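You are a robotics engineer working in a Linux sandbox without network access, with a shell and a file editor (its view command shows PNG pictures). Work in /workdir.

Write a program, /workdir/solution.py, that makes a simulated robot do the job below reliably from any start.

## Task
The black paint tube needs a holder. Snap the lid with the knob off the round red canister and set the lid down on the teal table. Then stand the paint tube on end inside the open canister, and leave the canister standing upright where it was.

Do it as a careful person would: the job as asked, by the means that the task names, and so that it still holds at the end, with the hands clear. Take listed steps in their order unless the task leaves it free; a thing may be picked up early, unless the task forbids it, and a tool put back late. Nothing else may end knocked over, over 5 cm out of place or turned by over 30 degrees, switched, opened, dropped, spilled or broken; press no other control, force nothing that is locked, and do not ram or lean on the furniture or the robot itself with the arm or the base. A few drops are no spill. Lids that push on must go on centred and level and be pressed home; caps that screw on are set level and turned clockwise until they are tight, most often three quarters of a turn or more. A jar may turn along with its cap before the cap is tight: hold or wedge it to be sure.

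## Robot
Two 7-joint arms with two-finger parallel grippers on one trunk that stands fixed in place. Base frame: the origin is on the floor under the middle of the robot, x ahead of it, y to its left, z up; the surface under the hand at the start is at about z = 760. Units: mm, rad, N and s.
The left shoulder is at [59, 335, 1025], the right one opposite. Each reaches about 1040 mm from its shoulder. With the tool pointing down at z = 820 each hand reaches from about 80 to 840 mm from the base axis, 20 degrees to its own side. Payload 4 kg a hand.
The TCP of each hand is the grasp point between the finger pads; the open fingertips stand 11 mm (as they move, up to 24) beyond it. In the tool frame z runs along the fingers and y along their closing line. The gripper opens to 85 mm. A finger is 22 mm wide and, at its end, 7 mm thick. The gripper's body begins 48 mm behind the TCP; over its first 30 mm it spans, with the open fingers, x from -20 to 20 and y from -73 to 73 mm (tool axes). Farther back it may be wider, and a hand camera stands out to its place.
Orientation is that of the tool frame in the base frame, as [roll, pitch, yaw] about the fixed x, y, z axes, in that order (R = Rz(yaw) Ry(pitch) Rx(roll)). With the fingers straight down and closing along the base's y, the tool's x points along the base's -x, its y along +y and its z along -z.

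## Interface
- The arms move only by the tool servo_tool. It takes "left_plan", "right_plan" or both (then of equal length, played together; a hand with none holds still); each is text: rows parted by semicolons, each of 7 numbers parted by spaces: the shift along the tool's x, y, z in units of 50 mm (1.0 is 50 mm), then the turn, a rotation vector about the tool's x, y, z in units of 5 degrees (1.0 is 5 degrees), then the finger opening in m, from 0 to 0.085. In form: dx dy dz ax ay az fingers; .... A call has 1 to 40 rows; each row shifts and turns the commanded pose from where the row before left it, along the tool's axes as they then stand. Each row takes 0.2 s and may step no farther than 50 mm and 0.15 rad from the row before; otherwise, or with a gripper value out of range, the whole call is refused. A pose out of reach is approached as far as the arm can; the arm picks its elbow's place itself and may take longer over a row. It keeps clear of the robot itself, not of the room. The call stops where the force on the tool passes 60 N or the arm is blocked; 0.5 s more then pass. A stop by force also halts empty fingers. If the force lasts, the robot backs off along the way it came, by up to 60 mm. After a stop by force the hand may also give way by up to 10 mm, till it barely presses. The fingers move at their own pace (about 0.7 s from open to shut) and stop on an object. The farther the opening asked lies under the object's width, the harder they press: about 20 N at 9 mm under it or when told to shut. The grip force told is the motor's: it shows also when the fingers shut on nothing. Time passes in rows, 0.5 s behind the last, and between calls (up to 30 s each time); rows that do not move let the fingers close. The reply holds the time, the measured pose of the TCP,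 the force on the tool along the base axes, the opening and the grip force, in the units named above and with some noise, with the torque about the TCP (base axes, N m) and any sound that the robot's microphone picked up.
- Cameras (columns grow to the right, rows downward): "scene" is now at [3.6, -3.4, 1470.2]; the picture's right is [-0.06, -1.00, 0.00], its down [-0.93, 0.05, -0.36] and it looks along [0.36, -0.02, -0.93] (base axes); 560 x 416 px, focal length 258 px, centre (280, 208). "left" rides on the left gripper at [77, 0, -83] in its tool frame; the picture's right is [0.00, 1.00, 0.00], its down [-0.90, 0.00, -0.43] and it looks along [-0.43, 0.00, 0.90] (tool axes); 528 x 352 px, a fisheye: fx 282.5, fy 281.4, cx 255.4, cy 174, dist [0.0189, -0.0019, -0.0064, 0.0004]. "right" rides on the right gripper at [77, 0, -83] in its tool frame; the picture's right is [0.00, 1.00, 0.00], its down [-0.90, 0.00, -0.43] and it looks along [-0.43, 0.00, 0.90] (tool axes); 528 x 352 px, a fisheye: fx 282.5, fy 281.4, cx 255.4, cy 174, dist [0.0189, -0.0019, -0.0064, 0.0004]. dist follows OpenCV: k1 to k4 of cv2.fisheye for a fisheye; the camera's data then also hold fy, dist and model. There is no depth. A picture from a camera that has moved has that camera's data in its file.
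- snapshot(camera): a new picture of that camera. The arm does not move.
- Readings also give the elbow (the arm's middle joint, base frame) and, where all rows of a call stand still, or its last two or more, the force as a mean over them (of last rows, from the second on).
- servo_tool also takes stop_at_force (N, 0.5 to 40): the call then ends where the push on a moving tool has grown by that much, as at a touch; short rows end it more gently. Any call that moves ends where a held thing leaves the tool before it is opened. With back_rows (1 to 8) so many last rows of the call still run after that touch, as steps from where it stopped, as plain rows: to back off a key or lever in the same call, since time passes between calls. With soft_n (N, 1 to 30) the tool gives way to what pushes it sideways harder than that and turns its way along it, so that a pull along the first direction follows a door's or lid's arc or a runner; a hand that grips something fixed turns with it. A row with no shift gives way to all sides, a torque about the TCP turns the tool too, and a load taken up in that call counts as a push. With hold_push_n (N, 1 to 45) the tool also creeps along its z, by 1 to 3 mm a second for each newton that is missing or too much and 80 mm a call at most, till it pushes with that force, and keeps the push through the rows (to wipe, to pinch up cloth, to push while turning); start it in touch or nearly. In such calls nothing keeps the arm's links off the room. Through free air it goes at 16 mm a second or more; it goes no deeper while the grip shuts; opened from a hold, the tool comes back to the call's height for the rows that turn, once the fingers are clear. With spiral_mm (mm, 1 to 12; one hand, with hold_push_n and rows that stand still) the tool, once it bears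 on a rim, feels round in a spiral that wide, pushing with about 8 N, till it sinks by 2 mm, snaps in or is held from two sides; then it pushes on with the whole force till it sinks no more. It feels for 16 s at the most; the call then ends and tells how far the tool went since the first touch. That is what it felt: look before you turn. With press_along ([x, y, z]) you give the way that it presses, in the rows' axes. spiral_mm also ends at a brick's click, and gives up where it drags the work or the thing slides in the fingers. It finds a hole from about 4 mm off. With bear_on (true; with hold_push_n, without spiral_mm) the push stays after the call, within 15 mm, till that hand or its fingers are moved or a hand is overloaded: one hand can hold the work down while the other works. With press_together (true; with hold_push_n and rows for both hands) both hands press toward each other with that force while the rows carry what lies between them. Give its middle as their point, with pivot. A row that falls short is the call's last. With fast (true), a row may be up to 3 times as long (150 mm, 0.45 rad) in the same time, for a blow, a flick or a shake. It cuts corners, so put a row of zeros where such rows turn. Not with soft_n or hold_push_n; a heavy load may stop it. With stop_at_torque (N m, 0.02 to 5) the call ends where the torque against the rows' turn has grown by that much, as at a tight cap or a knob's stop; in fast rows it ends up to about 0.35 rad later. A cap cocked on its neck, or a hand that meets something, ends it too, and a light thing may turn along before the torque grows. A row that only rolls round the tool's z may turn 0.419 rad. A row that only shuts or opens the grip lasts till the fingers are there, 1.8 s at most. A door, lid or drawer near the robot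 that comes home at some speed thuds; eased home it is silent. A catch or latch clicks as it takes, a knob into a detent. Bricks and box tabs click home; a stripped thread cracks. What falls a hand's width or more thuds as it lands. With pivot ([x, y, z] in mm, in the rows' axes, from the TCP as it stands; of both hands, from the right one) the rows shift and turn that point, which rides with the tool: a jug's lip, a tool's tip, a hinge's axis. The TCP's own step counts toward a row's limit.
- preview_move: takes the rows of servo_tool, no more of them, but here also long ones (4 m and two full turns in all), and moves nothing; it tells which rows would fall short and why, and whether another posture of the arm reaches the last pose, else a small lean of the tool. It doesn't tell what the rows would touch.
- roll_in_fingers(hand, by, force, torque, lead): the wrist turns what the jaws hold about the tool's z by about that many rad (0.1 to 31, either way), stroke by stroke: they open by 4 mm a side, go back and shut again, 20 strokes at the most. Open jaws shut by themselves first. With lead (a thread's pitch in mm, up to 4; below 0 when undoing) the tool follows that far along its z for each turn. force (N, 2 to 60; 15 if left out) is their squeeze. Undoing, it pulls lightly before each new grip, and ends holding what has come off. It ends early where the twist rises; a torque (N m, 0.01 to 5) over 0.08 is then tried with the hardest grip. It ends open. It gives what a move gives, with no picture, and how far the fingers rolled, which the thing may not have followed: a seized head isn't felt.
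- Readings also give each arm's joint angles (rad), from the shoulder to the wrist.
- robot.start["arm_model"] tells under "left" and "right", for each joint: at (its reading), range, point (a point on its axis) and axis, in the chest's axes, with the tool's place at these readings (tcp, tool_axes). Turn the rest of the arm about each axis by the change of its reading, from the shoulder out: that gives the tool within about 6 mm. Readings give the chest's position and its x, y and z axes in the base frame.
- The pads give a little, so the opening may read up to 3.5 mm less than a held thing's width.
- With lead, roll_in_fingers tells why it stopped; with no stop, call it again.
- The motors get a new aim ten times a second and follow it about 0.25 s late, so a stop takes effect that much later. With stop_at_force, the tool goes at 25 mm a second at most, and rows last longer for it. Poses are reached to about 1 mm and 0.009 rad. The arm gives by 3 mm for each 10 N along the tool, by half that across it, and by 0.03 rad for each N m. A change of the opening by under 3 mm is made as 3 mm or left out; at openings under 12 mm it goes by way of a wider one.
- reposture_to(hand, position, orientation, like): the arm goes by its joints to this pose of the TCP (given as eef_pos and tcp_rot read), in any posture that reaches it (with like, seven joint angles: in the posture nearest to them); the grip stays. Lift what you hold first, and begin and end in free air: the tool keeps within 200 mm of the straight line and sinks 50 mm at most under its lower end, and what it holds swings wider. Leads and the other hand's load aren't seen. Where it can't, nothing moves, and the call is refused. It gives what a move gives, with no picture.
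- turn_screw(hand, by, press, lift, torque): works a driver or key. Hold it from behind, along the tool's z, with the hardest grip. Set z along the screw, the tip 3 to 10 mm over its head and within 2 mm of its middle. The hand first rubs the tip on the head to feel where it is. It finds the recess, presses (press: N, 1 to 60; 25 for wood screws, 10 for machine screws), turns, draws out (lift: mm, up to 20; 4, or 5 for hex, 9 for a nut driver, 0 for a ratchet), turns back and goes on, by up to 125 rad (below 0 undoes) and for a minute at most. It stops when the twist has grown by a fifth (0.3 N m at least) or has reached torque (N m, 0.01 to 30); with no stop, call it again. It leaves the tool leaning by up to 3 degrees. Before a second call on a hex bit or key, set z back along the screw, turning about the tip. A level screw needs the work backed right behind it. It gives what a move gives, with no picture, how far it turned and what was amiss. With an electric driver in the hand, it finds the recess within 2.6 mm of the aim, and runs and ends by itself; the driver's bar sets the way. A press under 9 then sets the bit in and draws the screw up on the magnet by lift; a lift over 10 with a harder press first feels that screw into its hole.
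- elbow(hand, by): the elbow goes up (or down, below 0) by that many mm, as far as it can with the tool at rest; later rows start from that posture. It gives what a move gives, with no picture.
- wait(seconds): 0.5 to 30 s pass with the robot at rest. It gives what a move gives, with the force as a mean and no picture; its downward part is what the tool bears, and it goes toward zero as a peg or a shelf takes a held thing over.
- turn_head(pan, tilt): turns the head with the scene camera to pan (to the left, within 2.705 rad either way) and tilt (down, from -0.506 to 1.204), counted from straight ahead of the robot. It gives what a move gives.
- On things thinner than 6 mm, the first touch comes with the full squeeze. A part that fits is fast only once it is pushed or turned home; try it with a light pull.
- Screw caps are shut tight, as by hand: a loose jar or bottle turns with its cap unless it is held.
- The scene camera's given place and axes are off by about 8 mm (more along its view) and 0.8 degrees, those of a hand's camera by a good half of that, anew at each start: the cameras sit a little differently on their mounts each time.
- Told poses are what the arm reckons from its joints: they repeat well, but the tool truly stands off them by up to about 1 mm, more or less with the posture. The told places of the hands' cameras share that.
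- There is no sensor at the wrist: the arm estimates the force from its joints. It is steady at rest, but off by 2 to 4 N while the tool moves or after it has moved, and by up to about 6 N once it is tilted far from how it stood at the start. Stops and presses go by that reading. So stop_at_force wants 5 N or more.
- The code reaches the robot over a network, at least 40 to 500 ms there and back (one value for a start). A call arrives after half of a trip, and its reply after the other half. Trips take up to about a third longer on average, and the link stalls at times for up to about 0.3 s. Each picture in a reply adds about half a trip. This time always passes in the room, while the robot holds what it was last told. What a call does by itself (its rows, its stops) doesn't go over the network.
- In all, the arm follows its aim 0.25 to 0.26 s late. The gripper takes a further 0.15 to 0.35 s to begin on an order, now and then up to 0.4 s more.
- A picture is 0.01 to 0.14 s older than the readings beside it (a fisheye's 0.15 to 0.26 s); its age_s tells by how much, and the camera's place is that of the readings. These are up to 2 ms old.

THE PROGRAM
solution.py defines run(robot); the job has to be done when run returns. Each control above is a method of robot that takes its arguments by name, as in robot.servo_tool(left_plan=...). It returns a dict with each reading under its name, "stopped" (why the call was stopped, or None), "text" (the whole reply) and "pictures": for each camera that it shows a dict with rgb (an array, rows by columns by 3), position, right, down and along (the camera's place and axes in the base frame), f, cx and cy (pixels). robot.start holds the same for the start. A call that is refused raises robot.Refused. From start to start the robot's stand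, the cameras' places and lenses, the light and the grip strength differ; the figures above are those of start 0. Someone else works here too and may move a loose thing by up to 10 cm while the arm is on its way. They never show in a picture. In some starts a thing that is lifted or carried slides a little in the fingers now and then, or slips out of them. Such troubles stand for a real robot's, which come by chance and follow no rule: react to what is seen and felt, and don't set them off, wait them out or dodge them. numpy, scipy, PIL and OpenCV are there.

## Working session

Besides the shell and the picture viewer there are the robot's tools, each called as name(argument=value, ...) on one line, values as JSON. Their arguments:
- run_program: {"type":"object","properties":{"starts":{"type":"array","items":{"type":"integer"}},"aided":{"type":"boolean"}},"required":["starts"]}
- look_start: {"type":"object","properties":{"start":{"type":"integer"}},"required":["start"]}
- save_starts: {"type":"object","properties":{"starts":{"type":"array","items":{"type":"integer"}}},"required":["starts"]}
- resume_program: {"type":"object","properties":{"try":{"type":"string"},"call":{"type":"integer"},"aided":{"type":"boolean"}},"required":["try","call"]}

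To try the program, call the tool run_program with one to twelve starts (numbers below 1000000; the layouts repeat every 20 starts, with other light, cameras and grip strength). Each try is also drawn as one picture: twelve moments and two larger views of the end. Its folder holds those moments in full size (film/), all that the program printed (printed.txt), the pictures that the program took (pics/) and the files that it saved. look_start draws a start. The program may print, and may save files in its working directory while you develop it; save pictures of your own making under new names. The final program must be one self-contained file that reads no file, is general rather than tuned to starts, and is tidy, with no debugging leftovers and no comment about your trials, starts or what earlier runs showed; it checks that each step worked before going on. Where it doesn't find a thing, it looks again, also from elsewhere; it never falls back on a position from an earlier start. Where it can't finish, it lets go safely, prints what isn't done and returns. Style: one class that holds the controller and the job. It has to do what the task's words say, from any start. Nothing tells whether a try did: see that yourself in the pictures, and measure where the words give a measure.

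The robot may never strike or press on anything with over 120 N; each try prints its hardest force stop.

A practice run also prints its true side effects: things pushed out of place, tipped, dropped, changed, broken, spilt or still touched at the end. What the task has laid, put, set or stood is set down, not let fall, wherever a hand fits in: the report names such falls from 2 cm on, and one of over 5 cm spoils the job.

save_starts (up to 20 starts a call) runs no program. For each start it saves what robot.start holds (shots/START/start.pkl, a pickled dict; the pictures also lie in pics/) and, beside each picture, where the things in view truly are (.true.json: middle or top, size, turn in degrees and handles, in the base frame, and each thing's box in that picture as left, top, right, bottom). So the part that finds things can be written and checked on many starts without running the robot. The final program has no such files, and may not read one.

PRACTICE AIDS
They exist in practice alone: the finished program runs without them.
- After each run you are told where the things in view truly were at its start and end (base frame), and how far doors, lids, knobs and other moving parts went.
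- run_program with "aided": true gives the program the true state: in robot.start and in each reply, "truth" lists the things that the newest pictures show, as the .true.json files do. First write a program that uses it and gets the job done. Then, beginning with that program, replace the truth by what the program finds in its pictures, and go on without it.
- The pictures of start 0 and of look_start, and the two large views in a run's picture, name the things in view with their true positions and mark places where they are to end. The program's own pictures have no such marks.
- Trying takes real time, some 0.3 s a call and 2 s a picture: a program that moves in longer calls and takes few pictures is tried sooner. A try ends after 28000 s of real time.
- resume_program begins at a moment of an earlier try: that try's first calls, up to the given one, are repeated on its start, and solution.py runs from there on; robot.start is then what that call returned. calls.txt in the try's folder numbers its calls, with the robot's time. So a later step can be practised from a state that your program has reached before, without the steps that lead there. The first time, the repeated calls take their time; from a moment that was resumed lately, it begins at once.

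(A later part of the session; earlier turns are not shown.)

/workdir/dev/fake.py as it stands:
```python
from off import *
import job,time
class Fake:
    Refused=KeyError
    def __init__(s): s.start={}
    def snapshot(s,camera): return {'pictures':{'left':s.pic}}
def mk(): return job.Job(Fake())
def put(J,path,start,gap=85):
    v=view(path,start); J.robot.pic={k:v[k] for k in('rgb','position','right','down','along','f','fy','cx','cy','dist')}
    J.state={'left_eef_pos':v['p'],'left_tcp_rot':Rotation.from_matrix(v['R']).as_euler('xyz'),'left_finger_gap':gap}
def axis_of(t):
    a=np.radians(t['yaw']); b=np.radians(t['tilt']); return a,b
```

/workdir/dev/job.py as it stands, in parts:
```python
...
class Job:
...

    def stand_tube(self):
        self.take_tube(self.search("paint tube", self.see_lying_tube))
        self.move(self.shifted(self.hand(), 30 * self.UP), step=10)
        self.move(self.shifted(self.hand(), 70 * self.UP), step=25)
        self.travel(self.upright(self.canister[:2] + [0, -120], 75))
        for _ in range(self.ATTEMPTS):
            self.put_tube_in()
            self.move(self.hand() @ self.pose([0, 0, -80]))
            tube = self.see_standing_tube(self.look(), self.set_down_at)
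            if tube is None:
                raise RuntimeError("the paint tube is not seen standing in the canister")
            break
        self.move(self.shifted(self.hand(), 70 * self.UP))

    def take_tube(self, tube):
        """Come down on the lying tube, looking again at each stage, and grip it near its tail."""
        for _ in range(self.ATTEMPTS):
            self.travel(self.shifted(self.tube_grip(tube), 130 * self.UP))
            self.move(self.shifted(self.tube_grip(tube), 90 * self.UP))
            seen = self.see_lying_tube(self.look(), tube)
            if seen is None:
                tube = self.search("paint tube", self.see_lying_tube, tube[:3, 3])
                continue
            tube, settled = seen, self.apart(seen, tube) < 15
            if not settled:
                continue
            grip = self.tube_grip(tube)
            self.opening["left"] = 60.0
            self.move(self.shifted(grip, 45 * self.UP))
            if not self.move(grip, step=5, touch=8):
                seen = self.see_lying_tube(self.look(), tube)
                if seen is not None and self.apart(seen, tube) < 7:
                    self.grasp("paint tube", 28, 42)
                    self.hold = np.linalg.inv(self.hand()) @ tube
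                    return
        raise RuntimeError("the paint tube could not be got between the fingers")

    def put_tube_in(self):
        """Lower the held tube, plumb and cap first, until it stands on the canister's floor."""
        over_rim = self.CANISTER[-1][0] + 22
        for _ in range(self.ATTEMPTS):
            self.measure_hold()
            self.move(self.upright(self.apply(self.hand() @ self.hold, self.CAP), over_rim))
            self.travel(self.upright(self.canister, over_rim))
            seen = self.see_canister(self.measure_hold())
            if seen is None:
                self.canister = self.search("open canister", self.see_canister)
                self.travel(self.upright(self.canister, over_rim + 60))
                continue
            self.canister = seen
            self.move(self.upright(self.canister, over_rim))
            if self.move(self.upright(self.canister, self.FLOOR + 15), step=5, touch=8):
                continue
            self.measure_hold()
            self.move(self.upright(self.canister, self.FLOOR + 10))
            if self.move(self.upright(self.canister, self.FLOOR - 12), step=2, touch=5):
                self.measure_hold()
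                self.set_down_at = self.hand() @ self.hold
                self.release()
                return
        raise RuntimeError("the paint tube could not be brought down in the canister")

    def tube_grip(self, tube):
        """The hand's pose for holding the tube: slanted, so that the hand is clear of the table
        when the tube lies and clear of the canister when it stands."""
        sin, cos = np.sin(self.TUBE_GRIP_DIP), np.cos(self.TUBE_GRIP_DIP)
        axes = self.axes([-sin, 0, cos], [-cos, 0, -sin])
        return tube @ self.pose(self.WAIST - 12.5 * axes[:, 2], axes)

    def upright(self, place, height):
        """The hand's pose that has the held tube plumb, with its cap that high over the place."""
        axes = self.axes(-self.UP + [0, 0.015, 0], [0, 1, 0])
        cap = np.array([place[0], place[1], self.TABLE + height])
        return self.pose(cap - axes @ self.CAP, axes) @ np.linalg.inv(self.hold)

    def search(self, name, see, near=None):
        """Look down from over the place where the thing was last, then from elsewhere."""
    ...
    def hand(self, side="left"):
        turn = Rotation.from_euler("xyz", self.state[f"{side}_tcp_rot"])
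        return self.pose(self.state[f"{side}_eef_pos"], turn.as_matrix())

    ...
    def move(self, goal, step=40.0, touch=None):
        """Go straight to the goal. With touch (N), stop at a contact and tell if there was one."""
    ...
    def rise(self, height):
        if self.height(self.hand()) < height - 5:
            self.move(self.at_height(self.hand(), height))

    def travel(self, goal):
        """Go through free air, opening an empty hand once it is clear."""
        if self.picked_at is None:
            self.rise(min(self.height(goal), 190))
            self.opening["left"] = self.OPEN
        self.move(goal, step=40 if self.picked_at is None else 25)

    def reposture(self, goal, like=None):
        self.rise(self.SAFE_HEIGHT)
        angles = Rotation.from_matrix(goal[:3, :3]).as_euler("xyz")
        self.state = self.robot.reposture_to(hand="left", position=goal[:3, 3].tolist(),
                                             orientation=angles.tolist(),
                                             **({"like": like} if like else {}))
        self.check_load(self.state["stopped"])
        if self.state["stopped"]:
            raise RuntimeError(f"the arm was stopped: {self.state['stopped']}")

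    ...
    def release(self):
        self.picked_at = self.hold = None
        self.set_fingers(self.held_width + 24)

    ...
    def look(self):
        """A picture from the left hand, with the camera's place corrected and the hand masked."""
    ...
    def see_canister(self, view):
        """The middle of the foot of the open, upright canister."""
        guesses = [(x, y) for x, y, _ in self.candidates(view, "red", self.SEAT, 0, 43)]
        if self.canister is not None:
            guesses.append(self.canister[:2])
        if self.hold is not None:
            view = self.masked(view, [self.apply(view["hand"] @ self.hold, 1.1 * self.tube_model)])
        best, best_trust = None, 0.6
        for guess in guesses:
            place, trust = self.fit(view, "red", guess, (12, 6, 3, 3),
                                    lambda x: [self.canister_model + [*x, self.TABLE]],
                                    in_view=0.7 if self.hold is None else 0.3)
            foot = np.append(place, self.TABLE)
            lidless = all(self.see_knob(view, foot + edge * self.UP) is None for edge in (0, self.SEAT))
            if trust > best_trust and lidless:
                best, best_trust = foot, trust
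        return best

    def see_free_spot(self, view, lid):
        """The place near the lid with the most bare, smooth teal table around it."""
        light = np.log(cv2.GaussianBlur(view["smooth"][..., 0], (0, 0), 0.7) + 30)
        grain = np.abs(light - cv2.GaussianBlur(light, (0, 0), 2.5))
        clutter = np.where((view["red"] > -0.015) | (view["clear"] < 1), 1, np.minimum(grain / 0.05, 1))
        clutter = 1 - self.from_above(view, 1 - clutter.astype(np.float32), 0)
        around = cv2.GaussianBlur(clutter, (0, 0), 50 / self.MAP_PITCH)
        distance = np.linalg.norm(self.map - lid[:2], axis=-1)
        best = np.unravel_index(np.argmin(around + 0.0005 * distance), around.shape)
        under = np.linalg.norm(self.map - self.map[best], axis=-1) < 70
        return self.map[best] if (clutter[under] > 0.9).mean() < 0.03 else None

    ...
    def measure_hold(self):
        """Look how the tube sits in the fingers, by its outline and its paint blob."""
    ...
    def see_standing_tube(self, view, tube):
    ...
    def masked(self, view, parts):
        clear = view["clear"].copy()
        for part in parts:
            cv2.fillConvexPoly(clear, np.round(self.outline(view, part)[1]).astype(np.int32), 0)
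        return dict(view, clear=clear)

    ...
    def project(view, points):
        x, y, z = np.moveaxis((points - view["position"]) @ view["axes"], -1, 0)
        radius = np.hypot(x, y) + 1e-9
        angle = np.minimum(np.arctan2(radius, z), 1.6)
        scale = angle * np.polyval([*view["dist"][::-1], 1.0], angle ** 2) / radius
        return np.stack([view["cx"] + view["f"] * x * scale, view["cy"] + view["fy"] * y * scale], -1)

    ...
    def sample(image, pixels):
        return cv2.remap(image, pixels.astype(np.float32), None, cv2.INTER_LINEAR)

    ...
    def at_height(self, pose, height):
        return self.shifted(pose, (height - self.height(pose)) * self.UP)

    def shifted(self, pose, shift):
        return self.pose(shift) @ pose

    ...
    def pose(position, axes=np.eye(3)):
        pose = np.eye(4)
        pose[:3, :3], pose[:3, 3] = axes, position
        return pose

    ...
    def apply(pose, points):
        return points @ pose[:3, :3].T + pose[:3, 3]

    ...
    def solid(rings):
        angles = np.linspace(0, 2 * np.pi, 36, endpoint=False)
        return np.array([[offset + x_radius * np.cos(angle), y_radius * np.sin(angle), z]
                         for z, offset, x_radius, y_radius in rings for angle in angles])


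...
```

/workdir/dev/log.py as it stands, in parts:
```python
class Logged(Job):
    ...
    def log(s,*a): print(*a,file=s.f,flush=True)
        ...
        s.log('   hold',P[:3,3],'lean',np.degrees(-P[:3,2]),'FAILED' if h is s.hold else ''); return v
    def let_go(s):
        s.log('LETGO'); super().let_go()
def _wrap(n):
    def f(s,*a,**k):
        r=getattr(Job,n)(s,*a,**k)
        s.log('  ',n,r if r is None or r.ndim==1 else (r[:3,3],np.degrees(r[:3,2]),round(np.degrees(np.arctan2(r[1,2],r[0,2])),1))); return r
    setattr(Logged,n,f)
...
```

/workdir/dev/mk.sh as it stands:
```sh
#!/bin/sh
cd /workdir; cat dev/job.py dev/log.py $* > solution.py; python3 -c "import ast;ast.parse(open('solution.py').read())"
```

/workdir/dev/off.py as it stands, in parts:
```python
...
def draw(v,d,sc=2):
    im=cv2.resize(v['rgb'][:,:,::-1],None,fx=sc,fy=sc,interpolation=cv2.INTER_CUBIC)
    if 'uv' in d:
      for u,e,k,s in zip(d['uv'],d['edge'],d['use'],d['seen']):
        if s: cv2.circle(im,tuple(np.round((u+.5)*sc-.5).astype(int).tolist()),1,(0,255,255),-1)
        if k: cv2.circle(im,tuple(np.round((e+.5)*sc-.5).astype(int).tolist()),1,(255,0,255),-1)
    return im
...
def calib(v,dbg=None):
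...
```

View /workdir/v/m.png

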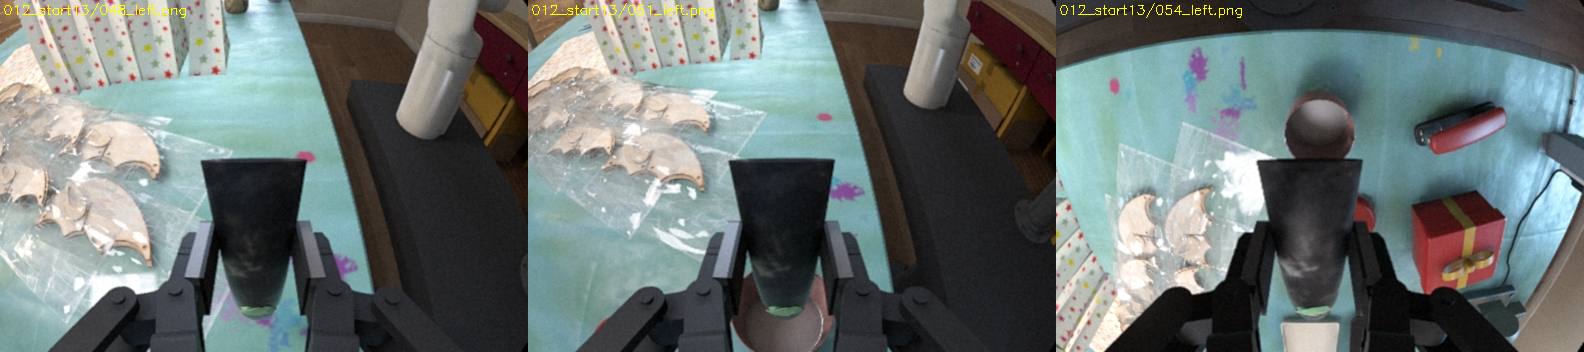

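```bash
cd /workdir && python3 - <<'EOF'
s=open('dev/job.py').read()
a=s.index('    def stand_tube('); b=s.index('    def take_tube(')
s=s[:a]+'''    def stand_tube(self):
        self.take_tube(self.search("paint tube", self.see_lying_tube))
        self.move(self.shifted(self.hand(), 30 * self.UP), step=10)
        for _ in range(self.ATTEMPTS):
            self.put_tube_in()
            self.move(self.hand() @ self.pose([0, 0, -80]))
            tube = self.see_standing_tube(self.look(), self.set_down_at)
            if tube is None:
                raise RuntimeError("the paint tube is not seen standing in the canister")
            break
        self.move(self.shifted(self.hand(), 70 * self.UP))

'''+s[b:]
a=s.index('    def put_tube_in('); b=s.index('    def tube_grip(')
s=s[:a]+'''    def put_tube_in(self):
        """Lower the held tube, plumb and cap first, until it stands on the canister's floor."""
        over_rim = self.CANISTER[-1][0] + 25
        for _ in range(self.ATTEMPTS):
            self.travel(self.upright(self.canister - [0, 70, 0], over_rim + 5))
            self.measure_hold()
            self.move(self.upright(self.canister, over_rim), step=25)
            if not self.canister_is_below(self.measure_hold()):
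                self.canister = self.search("open canister", self.see_canister)
                continue
            self.move(self.upright(self.canister, over_rim))
            if self.move(self.upright(self.canister, self.FLOOR + 15), step=5, touch=8):
                continue
            if not self.canister_is_below(self.measure_hold()):
                continue
            self.move(self.upright(self.canister, self.FLOOR + 10))
            if self.move(self.upright(self.canister, self.FLOOR - 12), step=2, touch=5):
                self.measure_hold()
                self.set_down_at = self.hand() @ self.hold
                self.release()
                return
        raise RuntimeError("the paint tube could not be brought down in the canister")

'''+s[b:]
a=s.index('    def travel('); b=s.index('    def reposture(')
s=s[:a]+'''    def travel(self, goal):
        """Go to the goal over the things on the table, opening an empty hand once it is clear."""
        height, step = (190, 40) if self.picked_at is None else (140, 25)
        self.rise(max(height, min(self.height(goal), 200)) if self.is_upright() else height)
        if self.picked_at is None:
            self.opening["left"] = self.OPEN
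        if self.height(goal) < height:
            self.move(self.at_height(goal, height), step)
        self.move(goal, step)

    def is_upright(self):
        return self.hold is not None and (self.hand() @ self.hold)[2, 2] < -0.5

'''+s[b:]
s=s.replace('''            self.travel(self.shifted(self.tube_grip(tube), 130 * self.UP))
            self.move(self.shifted(self.tube_grip(tube), 90 * self.UP))
''','''            self.travel(self.shifted(self.tube_grip(tube), 90 * self.UP))
''')
s=s.replace('''    def see_free_spot(''','''    def canister_is_below(self, view):
        """Whether, past the held tube, the canister's inside is seen where it should be."""
        view = self.masked(view, [self.apply(view["hand"] @ self.hold, 1.1 * self.tube_model)])
        disc = self.solid([(40, 0, radius, radius) for radius in range(6, 40, 4)])
        pixels = self.project(view, (self.canister + disc)[None])
        red = self.sample(view["red"], pixels)[self.sample(view["clear"], pixels) > 0.99]
        return len(red) > 10 and (red > -0.045).mean() > 0.9

    def see_free_spot(''')
s=s.replace('''lambda x: [self.canister_model + [*x, self.TABLE]],
                                    in_view=0.7 if self.hold is None else 0.3)''','''lambda x: [self.canister_model + [*x, self.TABLE]])''')
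open('dev/job.py','w').write(s)
s=open('dev/log.py').read()
s=s.replace('''    def let_go(s):''','''    def canister_is_below(s,view):
        r=super().canister_is_below(view)
        view = s.masked(view, [s.apply(view["hand"] @ s.hold, 1.1 * s.tube_model)])
        disc = s.solid([(40, 0, radius, radius) for radius in range(6, 40, 4)])
        pixels = s.project(view, (s.canister + disc)[None])
        red = s.sample(view["red"], pixels)[s.sample(view["clear"], pixels) > 0.99]
        s.log('   below',r,len(red),len(red) and np.percentile(red,[3,10,50]).round(3).tolist()); return r
    def let_go(s):''')
s=s.replace("round(np.degrees(np.arctan2(r[1,2],r[0,2])),1))); return r","round(float(np.degrees(np.arctan2(r[1,2],r[0,2]))),1))); return r")
open('dev/log.py','w').write(s)
EOF
dev/mk.sh
cat > dev/sumr.py <<'EOF'
import sys,glob,re
for d in sorted(glob.glob(f'/workdir/runs/{sys.argv[1]}_start*'),key=lambda d:int(d.split('start')[1])):
    L=open(d+'/log.txt').read().split('\n')
    last=lambda k:([l for l in L if k in l] or [''])[-1].strip()
    sq=lambda t:re.sub(r'\s+',' ',t).replace('array','').replace('[ ','[')
    print(d.split('start')[1],sq(last('TRUE paint tube')[15:]),sq(last('TRUE lid')[8:]),sq(last('TRUE canister')[13:]),'|',sq(last('hold').split('lean')[-1]),sq(last('see_standing').split('),')[1] if '),' in last('see_standing') else 'None'),[sq(l)[7:] for l in L if 'below' in l][-2:] if len(sys.argv)>2 else '','looks',sum(' look ' in l for l in L),'fail',sum('FAILED' in l for l in L),'none',sum(l.endswith('None') for l in L),'letgo',sum('LETGO' in l for l in L))
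EOF
```

```text
(no output)
```

run_program(starts=[13,14,15,16,17,18,19], aided=true)

```text
start 13: the program ran to its end; ended at 81 s after 52 calls; force stops 0; side effects: none; picture: runs/013_start13/film.png
truly, at the start (base frame, mm): canister middle [370.0, 110.0, 800.0], turned 90.0 degrees; paint tube middle [329.0, -140.0, 775.0], turned 160.0 degrees; box lid middle [570.0, 350.0, 857.0], turned 102.0 degrees; lid middle [370.0, 110.0, 848.0], turned 90.0 degrees; stapler arm middle [369.0, 331.0, 801.0], turned to -0.0 degrees (shut 0.0, open 9.0); gift box middle [570.0, 350.0, 808.0], turned 102.0 degrees; stapler middle [370.0, 330.0, 776.0], turned 110.0 degrees; craft kit in cellophane middle [535.0, -81.0, 765.0], turned 66.0 degrees; craft kit in cellophane middle [554.0, -208.0, 768.0], turned 68.0 degrees; disc sander plug middle [432.0, 600.0, 845.0], turned 90.0 degrees
truly, at the end (base frame, mm): canister middle [370.0, 110.0, 800.0], turned 90.0 degrees; paint tube middle [329.0, -140.0, 775.0], turned 160.0 degrees; oval tin top [370.0, 110.0, 764.0], turned 90.0 degrees; lid middle [705.0, 137.0, 782.0], turned 90.0 degrees; box lid middle [570.0, 350.0, 857.0], turned 102.0 degrees; paper gift bag middle [462.0, -514.0, 874.0]; gift box middle [570.0, 350.0, 808.0], turned 102.0 degrees; paper gift bag middle [558.0, -506.0, 874.0]; paper gift bag middle [484.0, -647.0, 874.0]; craft kit in cellophane middle [535.0, -81.0, 765.0], turned 66.0 degrees; weighing tray middle [940.0, 95.0, 770.0], turned -180.0 degrees; paper gift bag middle [558.0, -639.0, 874.0]; kitchen scale middle [920.0, 280.0, 769.0], turned 94.0 degrees; paper gift bag middle [637.0, -508.0, 874.0]; craft kit in cellophane middle [691.0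, -127.0, 771.0], turned 66.0 degrees
truly, parts that move: stapler arm turns from 0 (shut) to 9 (open) degrees: -0 at the start, -0 to -0 on the way, -0 at the end
Setback: the lid does not lie on the table
Setback: the arm fell short of a pose
Setback: the arm fell short of a pose
Setback: the arm fell short of a pose
Setback: the arm fell short of a pose
Not done: taking the lid off and setting it on the table; standing the paint tube in the canister.

start 14: the program ran to its end; ended at 95 s after 51 calls; force stops 0; side effects: none; picture: runs/013_start14/film.png
truly, at the start (base frame, mm): canister middle [320.0, 110.0, 800.0], turned 90.0 degrees; paint tube middle [279.0, -140.0, 775.0], turned 160.0 degrees; box lid middle [520.0, 350.0, 857.0], turned 102.0 degrees; gift box middle [520.0, 350.0, 808.0], turned 102.0 degrees; stapler arm middle [319.0, 331.0, 801.0], turned to -0.0 degrees (shut 0.0, open 9.0); lid middle [320.0, 110.0, 848.0], turned 90.0 degrees; craft kit in cellophane middle [485.0, -81.0, 765.0], turned 66.0 degrees; stapler middle [320.0, 330.0, 776.0], turned 110.0 degrees; craft kit in cellophane middle [504.0, -208.0, 768.0], turned 68.0 degrees; disc sander plug middle [382.0, 600.0, 845.0], turned 90.0 degrees; craft kit in cellophane middle [641.0, -127.0, 771.0], turned 66.0 degrees; disc sander cord middle [543.0, 572.0, 768.0]; craft kit in cellophane middle [627.0, -270.0, 773.0], turned 75.0 degrees
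truly, at the end (base frame, mm): canister middle [320.0, 110.0, 800.0], turned 90.0 degrees; paint tube middle [322.0, 114.0, 833.0], turned -106.0 degrees; oval tin top [320.0, 110.0, 764.0], turned 90.0 degrees; stapler arm middle [319.0, 331.0, 801.0], turned to -0.0 degrees (shut 0.0, open 9.0); stapler middle [320.0, 330.0, 776.0], turned 110.0 degrees; lid middle [496.0, 167.0, 782.0], turned 90.0 degrees; box lid middle [520.0, 350.0, 857.0], turned 102.0 degrees; gift box middle [520.0, 350.0, 808.0], turned 102.0 degrees; paper gift bag middle [412.0, -514.0, 874.0]; paper gift bag middle [508.0, -506.0, 874.0]; paper gift bag middle [434.0, -647.0, 874.0]; paper gift bag middle [587.0, -508.0, 874.0]; paper gift bag middle [508.0, -639.0, 874.0]; craft kit in cellophane middle [485.0, -81.0, 765.0], turned 66.0 degrees; disc sander plug middle [382.0, 600.0, 845.0], turned 90.0 degrees; paper gift bag middle [583.0, -643.0, 874.0]
truly, parts that move: stapler arm turns from 0 (shut) to 9 (open) degrees: -0 at the start, -0 to -0 on the way, -0 at the end
Done: the lid lies on the table and the paint tube stands in the canister.

start 15: the program ran to its end; ended at 103 s after 52 calls; force stops 0; side effects: none; picture: runs/013_start15/film.png
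truly, at the start (base frame, mm): canister middle [370.0, 110.0, 800.0], turned 90.0 degrees; paint tube middle [329.0, -140.0, 775.0], turned 160.0 degrees; box lid middle [570.0, 350.0, 857.0], turned 102.0 degrees; gift box middle [570.0, 350.0, 808.0], turned 102.0 degrees; stapler arm middle [370.0, 331.0, 801.0], turned to -0.0 degrees (shut 0.0, open 9.0); stapler middle [370.0, 330.0, 776.0], turned 110.0 degrees; craft kit in cellophane middle [535.0, -81.0, 765.0], turned 66.0 degrees; lid middle [370.0, 110.0, 848.0], turned 90.0 degrees; disc sander plug middle [432.0, 600.0, 845.0], turned 90.0 degrees; craft kit in cellophane middle [554.0, -208.0, 768.0], turned 68.0 degrees; disc sander cord middle [593.0, 572.0, 768.0]; craft kit in cellophane middle [691.0, -127.0, 771.0], turned 66.0 degrees; craft kit in cellophane middle [677.0, -270.0, 773.0], turned 75.0 degrees; paper gift bag middle [461.0, -514.0, 874.0]
truly, at the end (base frame, mm): canister middle [370.0, 109.0, 800.0], turned 90.0 degrees; paint tube middle [329.0, -140.0, 775.0], turned 160.0 degrees; oval tin top [370.0, 109.0, 764.0], turned 90.0 degrees; lid middle [702.0, 129.0, 782.0], turned 90.0 degrees; box lid middle [570.0, 350.0, 857.0], turned 102.0 degrees; paper gift bag middle [461.0, -514.0, 874.0]; gift box middle [570.0, 350.0, 808.0], turned 102.0 degrees; paper gift bag middle [558.0, -507.0, 874.0]; paper gift bag middle [484.0, -648.0, 874.0]; craft kit in cellophane middle [535.0, -81.0, 765.0], turned 66.0 degrees; weighing tray middle [940.0, 95.0, 770.0], turned -180.0 degrees; paper gift bag middle [558.0, -640.0, 874.0]; paper gift bag middle [637.0, -509.0, 874.0]; kitchen scale middle [920.0, 280.0, 769.0], turned 94.0 degrees; craft kit in cellophane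 middle [691.0, -127.0, 771.0], turned 66.0 degrees
truly, parts that move: stapler arm turns from 0 (shut) to 9 (open) degrees: -0 at the start, -0 to -0 on the way, -0 at the end
Setback: the lid does not lie on the table
Setback: the arm fell short of a pose
Setback: the arm fell short of a pose
Setback: the arm fell short of a pose
Setback: the arm fell short of a pose
Not done: taking the lid off and setting it on the table; standing the paint tube in the canister.

start 16: the program ran to its end; ended at 102 s after 71 calls; force stops 0; side effects: none; picture: runs/013_start16/film.png
truly, at the start (base frame, mm): canister middle [320.0, 110.0, 800.0], turned 90.0 degrees; paint tube middle [279.0, -140.0, 775.0], turned 160.0 degrees; oval tin top [320.0, 110.0, 764.0], turned 90.0 degrees; box lid middle [520.0, 350.0, 857.0], turned 102.0 degrees; craft kit in cellophane middle [485.0, -81.0, 765.0], turned 66.0 degrees; craft kit in cellophane middle [504.0, -208.0, 768.0], turned 68.0 degrees; craft kit in cellophane middle [641.0, -127.0, 771.0], turned 66.0 degrees; gift box middle [520.0, 350.0, 808.0], turned 102.0 degrees; stapler arm middle [320.0, 331.0, 801.0], turned to -0.0 degrees (shut 0.0, open 9.0); craft kit in cellophane middle [627.0, -270.0, 773.0], turned 75.0 degrees; lid middle [320.0, 110.0, 848.0], turned 90.0 degrees; stapler middle [320.0, 330.0, 776.0], turned 110.0 degrees; disc sander plug middle [382.0, 600.0, 845.0], turned 90.0 degrees; paper gift bag middle [508.0, -507.0, 874.0]; paper gift bag middle [587.0, -509.0, 874.0]; paper gift bag middle [657.0, -502.0, 874.0]
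truly, at the end (base frame, mm): canister middle [320.0, 110.0, 800.0], turned 90.0 degrees; paint tube middle [319.0, 113.0, 833.0], turned -104.0 degrees; oval tin top [320.0, 110.0, 764.0], turned 90.0 degrees; stapler arm middle [320.0, 331.0, 801.0], turned to -0.0 degrees (shut 0.0, open 9.0); stapler middle [320.0, 330.0, 776.0], turned 110.0 degrees; box lid middle [520.0, 350.0, 857.0], turned 102.0 degrees; gift box middle [520.0, 350.0, 808.0], turned 102.0 degrees; paper gift bag middle [411.0, -514.0, 874.0]; paper gift bag middle [508.0, -507.0, 874.0]; paper gift bag middle [434.0, -648.0, 874.0]; lid middle [649.0, 128.0, 782.0], turned 90.0 degrees; paper gift bag middle [587.0, -509.0, 874.0]; paper gift bag middle [508.0, -640.0, 874.0]; craft kit in cellophane middle [485.0, -81.0, 765.0], turned 66.0 degrees; paper gift bag middle [583.0, -643.0, 874.0]; disc sander plug middle [382.0, 600.0, 845.0], turned 90.0 degrees
truly, parts that move: stapler arm turns from 0 (shut) to 9 (open) degrees: -0 at the start, -0 to -0 on the way, -0 at the end
Setback: the lid does not lie on the table
Done: the lid lies on the table and the paint tube stands in the canister.

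start 17: the program ran to its end; ended at 115 s after 72 calls; force stops 0; side effects: none; picture: runs/013_start17/film.png
truly, at the start (base frame, mm): canister middle [320.0, 110.0, 800.0], turned 90.0 degrees; paint tube middle [279.0, -140.0, 775.0], turned 160.0 degrees; oval tin top [320.0, 110.0, 764.0], turned 90.0 degrees; box lid middle [520.0, 350.0, 857.0], turned 102.0 degrees; gift box middle [520.0, 350.0, 808.0], turned 102.0 degrees; craft kit in cellophane middle [504.0, -208.0, 768.0], turned 68.0 degrees; craft kit in cellophane middle [485.0, -81.0, 765.0], turned 66.0 degrees; stapler arm middle [320.0, 331.0, 801.0], turned to -0.0 degrees (shut 0.0, open 9.0); craft kit in cellophane middle [641.0, -127.0, 771.0], turned 66.0 degrees; craft kit in cellophane middle [627.0, -270.0, 773.0], turned 75.0 degrees; stapler middle [320.0, 330.0, 776.0], turned 110.0 degrees; lid middle [320.0, 110.0, 848.0], turned 90.0 degrees; disc sander plug middle [382.0, 600.0, 845.0], turned 90.0 degrees; disc sander cord middle [543.0, 572.0, 768.0]; paper gift bag middle [508.0, -507.0, 874.0]; paper gift bag middle [587.0, -509.0, 874.0]
truly, at the end (base frame, mm): canister middle [320.0, 109.0, 800.0], turned 90.0 degrees; paint tube middle [320.0, 110.0, 833.0], turned -102.0 degrees; oval tin top [320.0, 109.0, 764.0], turned 90.0 degrees; stapler arm middle [320.0, 331.0, 801.0], turned to -0.0 degrees (shut 0.0, open 9.0); stapler middle [320.0, 330.0, 776.0], turned 110.0 degrees; box lid middle [520.0, 350.0, 857.0], turned 102.0 degrees; gift box middle [520.0, 350.0, 808.0], turned 102.0 degrees; paper gift bag middle [411.0, -514.0, 874.0]; paper gift bag middle [508.0, -507.0, 874.0]; paper gift bag middle [434.0, -648.0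, 874.0]; lid middle [655.0, 128.0, 782.0], turned 90.0 degrees; paper gift bag middle [587.0, -509.0, 874.0]; paper gift bag middle [508.0, -640.0, 874.0]; craft kit in cellophane middle [485.0, -81.0, 765.0], turned 66.0 degrees; paper gift bag middle [583.0, -643.0, 874.0]; paper gift bag middle [657.0, -502.0, 874.0]
truly, parts that move: stapler arm turns from 0 (shut) to 9 (open) degrees: -0 at the start, -0 to -0 on the way, -0 at the end
Setback: the lid does not lie on the table
Done: the lid lies on the table and the paint tube stands in the canister.

start 18: the program ran to its end; ended at 201 s after 133 calls; force stops 0; side effects: none; picture: runs/013_start18/film.png
truly, at the start (base frame, mm): canister middle [320.0, 110.0, 800.0], turned 90.0 degrees; paint tube middle [279.0, -140.0, 775.0], turned 160.0 degrees; oval tin top [320.0, 110.0, 764.0], turned 90.0 degrees; box lid middle [520.0, 350.0, 857.0], turned 102.0 degrees; gift box middle [520.0, 350.0, 808.0], turned 102.0 degrees; stapler arm middle [320.0, 331.0, 801.0], turned to -0.0 degrees (shut 0.0, open 9.0); stapler middle [320.0, 330.0, 776.0], turned 110.0 degrees; lid middle [320.0, 110.0, 848.0], turned 90.0 degrees; craft kit in cellophane middle [485.0, -81.0, 765.0], turned 66.0 degrees; disc sander plug middle [382.0, 600.0, 845.0], turned 90.0 degrees; disc sander cord middle [543.0, 572.0, 768.0]; craft kit in cellophane middle [504.0, -208.0, 768.0], turned 68.0 degrees; craft kit in cellophane middle [641.0, -127.0, 771.0], turned 66.0 degrees; kitchen scale middle [870.0, 280.0, 769.0], turned 94.0 degrees; craft kit in cellophane middle [627.0, -270.0, 773.0], turned 75.0 degrees
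truly, at the end (base frame, mm): canister middle [320.0, 105.0, 800.0], turned 90.0 degrees; paint tube middle [315.0, 105.0, 833.0], turned -103.0 degrees; oval tin top [320.0, 105.0, 764.0], turned 90.0 degrees; stapler arm middle [320.0, 331.0, 801.0], turned to -0.0 degrees (shut 0.0, open 9.0); stapler middle [320.0, 330.0, 776.0], turned 110.0 degrees; box lid middle [520.0, 350.0, 857.0], turned 102.0 degrees; gift box middle [520.0, 350.0, 808.0], turned 102.0 degrees; paper gift bag middle [411.0, -514.0, 874.0]; paper gift bag middle [508.0, -507.0, 874.0]; lid middle [611.0, 112.0, 782.0], turned 90.0 degrees; paper gift bag middle [434.0, -648.0, 874.0]; paper gift bag middle [587.0, -509.0, 874.0]; paper gift bag middle [508.0, -640.0, 874.0]; craft kit in cellophane middle [485.0, -81.0, 765.0], turned 66.0 degrees; paper gift bag middle [583.0, -643.0, 874.0]; paper gift bag middle [657.0, -502.0, 874.0]
truly, parts that move: stapler arm turns from 0 (shut) to 9 (open) degrees: -0 at the start, -0 to -0 on the way, -0 at the end; kitchen scale tare button slides from 0 (shut) to 2 (open) mm: -0 at the start, -0 to -0 on the way, -0 at the end; sanding disc turns from 0 (shut) to 360 (open) degrees: 0 at the start, 0 to 0 on the way, 0 at the end
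Setback: what the hand held has slipped out
Setback: what the hand held has slipped out
Setback: the fingers did not close on the lid
Setback: the lid does not lie on the table
Done: the lid lies on the table and the paint tube stands in the canister.

start 19: the program ran to its end; ended at 89 s after 65 calls; force stops 0; side effects: none; picture: runs/013_start19/film.png
truly, at the start (base frame, mm): canister middle [320.0, 110.0, 800.0], turned 90.0 degrees; paint tube middle [279.0, -140.0, 775.0], turned 160.0 degrees; lid middle [320.0, 110.0, 848.0], turned 90.0 degrees; box lid middle [520.0, 350.0, 857.0], turned 102.0 degrees; stapler arm middle [320.0, 331.0, 801.0], turned to -0.0 degrees (shut 0.0, open 9.0); craft kit in cellophane middle [485.0, -81.0, 765.0], turned 66.0 degrees; gift box middle [520.0, 350.0, 808.0], turned 102.0 degrees; craft kit in cellophane middle [504.0, -208.0, 768.0], turned 68.0 degrees; stapler middle [320.0, 330.0, 776.0], turned 110.0 degrees; craft kit in cellophane middle [641.0, -127.0, 771.0], turned 66.0 degrees; craft kit in cellophane middle [627.0, -270.0, 773.0], turned 75.0 degrees
truly, at the end (base frame, mm): canister middle [320.0, 109.0, 800.0], turned 90.0 degrees; paint tube middle [279.0, -140.0, 775.0], turned 160.0 degrees; oval tin top [320.0, 109.0, 764.0], turned 90.0 degrees; box lid middle [519.0, 358.0, 857.0], turned 97.0 degrees; stapler arm middle [320.0, 331.0, 801.0], turned to -0.0 degrees (shut 0.0, open 9.0); lid middle [464.0, 197.0, 782.0], turned -11.0 degrees; gift box middle [518.0, 359.0, 808.0], turned 97.0 degrees; stapler middle [320.0, 330.0, 776.0], turned 110.0 degrees; paper gift bag middle [411.0, -514.0, 874.0]; paper gift bag middle [508.0, -507.0,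 874.0]; paper gift bag middle [434.0, -648.0, 874.0]; paper gift bag middle [587.0, -509.0, 874.0]; disc sander plug middle [382.0, 600.0, 845.0], turned 90.0 degrees; paper gift bag middle [508.0, -640.0, 874.0]; paper gift bag middle [583.0, -643.0, 874.0]; paper gift bag middle [657.0, -502.0, 874.0]
truly, parts that move: stapler arm turns from 0 (shut) to 9 (open) degrees: -0 at the start, -0 to -0 on the way, -0 at the end
Setback: what the hand held has slipped out
Setback: the lid was not found
Setback: the arm fell short of a pose
Setback: the arm fell short of a pose
Setback: the arm fell short of a pose
Not done: taking the lid off and setting it on the table; standing the paint tube in the canister.
```

```bash
cd /workdir && python3 dev/sumr.py 013 b
```

```text
13  [329. -140. 775. 1. 160.]  [705. 137. 782. 0. 90.]  [370. 110. 800. 0. 90.] |  None [] looks 12 fail 0 none 0 letgo 5
14  [322. 114. 833. 90. -106.]  [496. 167. 782. 0. 90.]  [320. 110. 800. 0. 90.] |  [-0.1 -0.5 57.3]  ([-0.4, -6.6, -56.9] ['True 167 [0.022, 0.023, 0.035]', 'True 87 [0.026, 0.033, 0.068]'] looks 14 fail 0 none 0 letgo 0
15  [329. -140. 775. 1. 160.]  [702. 129. 782. 0. 90.]  [370. 109. 800. 0. 90.] |  None [] looks 12 fail 0 none 0 letgo 5
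16  [319. 113. 833. 90. -104.]  [649. 128. 782. 0. 90.]  [320. 110. 800. 0. 90.] |  [0.1 -0.6 57.3]  ([-0. , -7.1, -56.9] ['True 182 [0.037, 0.041, 0.059]', 'True 93 [0.058, 0.064, 0.093]'] looks 19 fail 0 none 0 letgo 1
17  [320. 110. 833. 90. -102.]  [655. 128. 782. 0. 90.]  [320. 109. 800. 0. 90.] |  [-0.1 -0.6 57.3]  ([-0.5, -3.4, -57.2] ['True 150 [0.062, 0.066, 0.073]', 'True 93 [0.059, 0.064, 0.098]'] looks 19 fail 0 none 0 letgo 1
18  [315. 105. 833. 90. -103.]  [611. 112. 782. 0. 90.]  [320. 105. 800. 0. 90.] |  [-0.1 -0.2 57.3]  ([-0.3, -3.5, -57.2] ['True 139 [0.014, 0.017, 0.023]', 'True 79 [0.019, 0.025, 0.07]'] looks 36 fail 0 none 2 letgo 4
19  [279. -140. 775. 1. 160.]  [464. 197. 782. 142. -11.]  [320. 109. 800. 0. 90.] |  None [] looks 26 fail 0 none 22 letgo 5
```

```bash
cd /workdir && f(){ grep -v ' look ' runs/013_start$1/log.txt | sed -e 's/q \[[^]]*\]//' -e 's/\] \[[^]]*\] gap/] gap/' -e 's/  */ /g' | cut -c1-170; }; f 18 | sed -n '13,100p'; echo; f 19 | sed -n '12,36p'; f 13 | grep see_lid
```

```text
 see_lid [319.8 106.1 839. ]
t=14.4 play [320.6 105.9 926.4] gap 50.4 
t=16.7 play [319.3 105.5 891.2] gap 50.4 
t=18.9 play [319.8 105.8 891.4] gap 17.2 ['heard: pop']
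 TRUE canister [320. 105. 800. 0. 90.]
 TRUE lid [320. 106. 848. 0. 90.]
t=20.2 play [319.7 105.8 910.4] gap 17.2 
 TRUE lid [320. 106. 867. 0. 90.]
t=22.4 play [495.9 165. 909.2] gap 16.8 
 TRUE lid [496. 165. 866. 1. 90.]
t=23.3 play [495.6 163.1 887.9] gap 0.0 ['stopped in row 1 (left hand): the held thing left the tool; the commanded pose is now the measured one']
 TRUE lid [500. 139. 783. 1. 90.]
LETGO
t=26.0 play [495.7 163.9 970.2] gap 0.0 
 TRUE lid [500. 138. 782. 0. 90.]
t=27.8 play [ 319.5 105.2 1080.1] gap 85.2 
 see_lid [492.8 134.1 775.2]
t=30.2 play [ 494.3 133.7 1079.3] gap 85.2 
 see_free_spot [660. 136.]
t=31.9 play [491.8 135. 949.8] gap 85.2 
t=33.0 play [492.8 133.5 890.2] gap 85.2 
 see_lid [499.3 134.6 773.7]
t=34.9 play [499.2 134.8 861.3] gap 50.4 
t=37.2 play [499.7 134.3 824.6] gap 50.4 
t=39.4 play [499.9 134.5 825.3] gap 17.2 
 TRUE lid [500. 135. 782. 0. 90.]
t=42.3 play [499.6 134.3 910. ] gap 17.2 
 TRUE lid [500. 134. 867. 0. 90.]
t=44.7 play [660.1 135.6 909. ] gap 17.2 
 TRUE lid [660. 136. 865. 0. 90.]
t=45.6 play [660.1 137. 889.4] gap 17.2 
 TRUE lid [660. 136. 846. 1. 90.]
t=49.0 play [660. 135.8 831.6] gap 0.0 ['stopped in row 15 (left hand): the held thing left the tool; the commanded pose is now the measured one']
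 TRUE lid [661. 136. 782. 0. 90.]
LETGO
t=51.7 play [659.9 135.2 970.1] gap 0.0 
t=54.3 play [ 319.9 105.6 1080.1] gap 85.2 
 see_lid [644.7 131.6 778.2]
t=57.5 play [ 644.8 131.6 1077.8] gap 85.2 
 see_free_spot [656. 268.]
t=59.4 play [644.6 131.4 951.1] gap 85.2 
t=60.5 play [645.3 132.1 892.7] gap 85.2 
 see_lid [660.3 132.1 773.2]
t=62.0 play [645. 131.1 951. ] gap 85.2 
t=62.9 play [660.7 132.8 948.8] gap 85.2 
t=64.0 play [660.1 132.4 888.1] gap 85.2 
 see_lid [660.7 131.9 773.4]
t=65.9 play [661. 131.7 860.8] gap 50.1 
t=68.2 play [660.9 131.7 825.4] gap 50.1 
t=70.8 play [661. 131.4 827.4] gap 0.0 
 TRUE lid [662. 131. 782. 0. 90.]
t=72.9 play [660.8 131.4 825.7] gap 60.1 
 TRUE lid [660. 154. 782. 0. 90.]
LETGO
t=74.4 play [660.8 131.3 970.1] gap 60.1 
t=77.0 play [ 319.1 107.1 1079.1] gap 85.2 
 see_lid [643.8 149.1 778.4]
t=80.5 play [ 644.4 148.1 1081.6] gap 85.2 
 see_free_spot [664. 292.]
t=82.5 play [643.9 149.1 949.6] gap 85.2 
t=83.6 play [643.9 149.3 894.6] gap 85.2 
 see_lid [658.3 152.8 760. ]
t=85.3 play [644.1 149.4 949. ] gap 85.2 
t=86.2 play [658.3 152.4 950.2] gap 85.2 
t=87.2 play [658. 152.3 875.3] gap 85.2 
 see_lid [659.1 153.2 760. ]
t=89.1 play [659.6 153.6 846.3] gap 50.1 
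t=91.2 play [658.5 153.5 811.5] gap 50.1 
t=93.3 play [658.5 153.4 812.1] gap 20.4 
 TRUE lid [660. 153. 782. 0. 90.]
t=96.6 play [658.8 153.1 910. ] gap 20.4 
 TRUE lid [660. 153. 880. 0. 90.]
t=98.5 play [663.3 291.6 909.9] gap 20.4 
 TRUE lid [665. 291. 880. 0. 90.]
t=99.4 play [664.9 292.9 888.1] gap 20.4 
 TRUE lid [666. 293. 858. 0. 90.]
t=104.6 play [664.9 291.9 812.4] gap 20.4 ['stopped in row 22 (left hand): the force on the tool changed by as much as was asked; the commanded pose now l']
 TRUE lid [667. 292. 782. 0. 90.]
t=107.7 play [665. 292.1 812.3] gap 44.9 
t=109.2 play [664.3 292.7 950.3] gap 44.9 
t=110.6 play [ 664.5 292. 1079.3] gap 84.8 
 see_lid [661.3 292.2 767.4]
LETGO
t=114.6 play [ 319.6 107. 1078.8] gap 84.8 
 see_lid None
t=116.9 play [ 348.9 100.1 1080.6] gap 84.8 
 see_lid None
t=120.1 play [ 350.1 -119.7 1079.9] gap 84.8 

t=12.4 play [319.3 109. 941.6] gap 85.3 
 see_lid [320.3 108.7 826. ]
t=14.2 play [321.2 108.8 912.6] gap 50.4 
t=16.3 play [320. 108.2 878.3] gap 50.4 
t=18.3 play [320.1 108.3 878.7] gap 20.5 
 TRUE canister [320. 109. 800. 0. 90.]
 TRUE lid [320. 109. 848. 0. 90.]
t=19.8 play [320.5 108.1 910.3] gap 20.5 ['heard: pop']
 TRUE lid [321. 108. 880. 4. 90.]
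t=22.5 play [495.6 161.4 909.2] gap 0.0 ['stopped in row 8 (left hand): the held thing left the tool; the commanded pose is now the measured one']
 TRUE lid [465. 206. 783. 147. -19.]
LETGO
t=24.7 play [495.1 160.9 969.9] gap 0.0 
 TRUE lid [464. 197. 782. 142. -11.]
t=26.6 play [ 320.3 109.2 1080.5] gap 85.3 
 see_lid None
t=27.9 play [ 350.2 99.4 1079.4] gap 85.3 
 see_lid None
t=30.4 play [ 349.6 -120. 1080.7] gap 85.3 
 see_lid None
t=32.8 play [ 520.5 1.1 1080.6] gap 85.3 
 see_lid None
t=35.0 play [ 519. 219.2 1081.2] gap 85.3 
 see_lid None
t=38.5 play [ 330.2 319.6 1080.2] gap 85.3 
 see_lid [370. 110. 826.]
 see_lid [369.3 109.6 826. ]
 see_lid [546.3 160.3 766.1]
 see_lid [540.2 157.1 767.5]
 see_lid [547.8 159.4 760. ]
 see_lid [687.6 135.5 771.7]
 see_lid [688. 135.8 771.3]
 see_lid [687.1 133.6 772.3]
```

View /workdir/runs/013_start19/film.png

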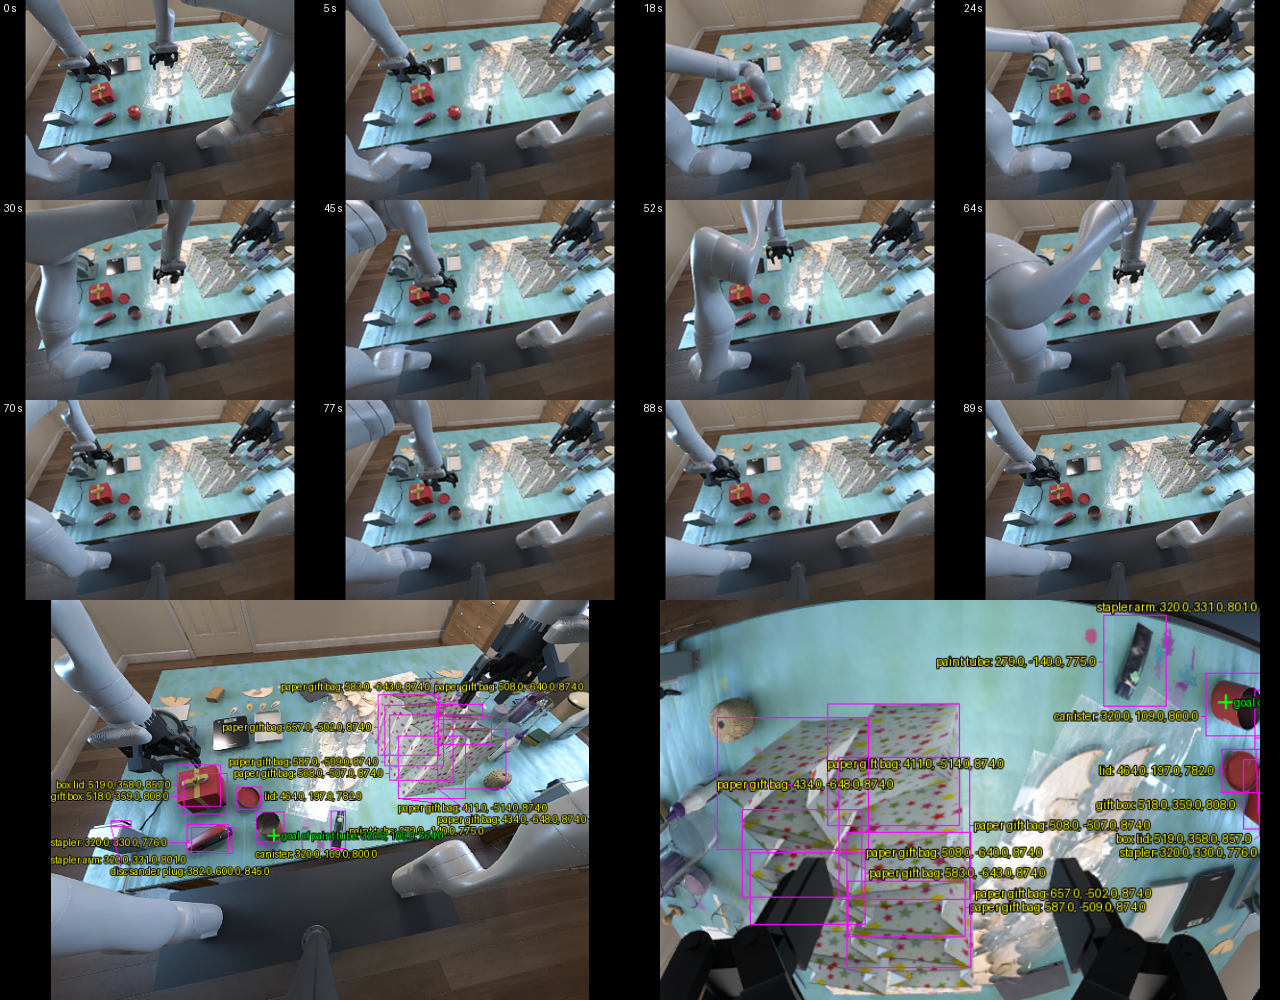

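```bash
cd /workdir && for s in 13 14 15 16 17 18 19; do grep -m4 ' look ' runs/013_start$s/log.txt | cut -c8- | tr '\n' ' '; grep -m2 see_lid runs/013_start$s/log.txt | tr '\n' ' '; echo; done; cat > dev/t12.py <<'EOF'
from fake import *
ims=[]
for s in (18,):
    ps=sorted(glob.glob(f'runs/013_start{s}/pics/*_left.png'))[1:]
    for p in ps[:3]:
        v=view(p,s); d={}; print(calib(v,d)); ims.append(draw(v,d)[:,130:900])
cv2.imwrite('v/m.png',np.hstack(ims[::2]))
EOF
python3 dev/t12.py
```

```text
 1 cal [4.1 0.3 4.7] 0.99  2 cal [4.1 0.3 4.7] 0.99  3 cal [4.1 0.3 4.7] 0.99  4 cal [4.1 0.3 4.7] 0.99    see_lid [370. 110. 826.]    see_lid [369.3 109.6 826. ] 
 1 cal [-1.2  1.   6.5] 0.97  2 cal [-1.2  1.   6.5] 0.97  3 cal [-1.2  1.   6.5] 0.97  4 cal [-1.2  1.   6.5] 0.97    see_lid [319.4 110.2 826. ]    see_lid [319.8 110.  826. ] 
 1 cal [ 3.  -0.7 -1.9] 0.97  2 cal [ 3.  -0.7 -1.9] 0.97  3 cal [ 3.  -0.7 -1.9] 0.97  4 cal [ 3.  -0.7 -1.9] 0.97    see_lid [366.7 108.  826. ]    see_lid [368.3 108.5 826. ] 
 1 cal [-8.6  3.3  7.6] 0.95  2 cal [-8.6  3.3  7.6] 0.95  3 cal [-8.6  3.3  7.6] 0.95  4 cal [-8.6  3.3  7.6] 0.95    see_lid [318.2 108.3 826. ]    see_lid [319.5 109.  826. ] 
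 1 cal [-1.6  4.3  5. ] 0.97  2 cal [-1.6  4.3  5. ] 0.97  3 cal [-1.6  4.3  5. ] 0.97  4 cal [-1.6  4.3  5. ] 0.97    see_lid [319.7 108.1 831. ]    see_lid [320.3 108.3 826. ] 
 1 cal [0. 0. 0.] 0.0  2 cal [0. 0. 0.] 0.0  3 cal [0. 0. 0.] 0.0  4 cal [0. 0. 0.] 0.0    see_lid [319.  105.9 839.4]    see_lid [319.8 106.1 839. ] 
 1 cal [ 1.7 -2.6 -5. ] 1.0  2 cal [ 1.7 -2.6 -5. ] 1.0  3 cal [ 1.7 -2.6 -5. ] 1.0  4 cal [ 1.7 -2.6 -5. ] 1.0    see_lid [319.7 108.5 826. ]    see_lid [320.3 108.7 826. ] 
(array([ 22.5,  -7.1, -14.8]), np.float64(0.48148148148148145))
(array([2.5, 3.6, 9.6]), np.float64(0.9833333333333333))
(array([2.6, 3.6, 9.5]), np.float64(1.0))
```

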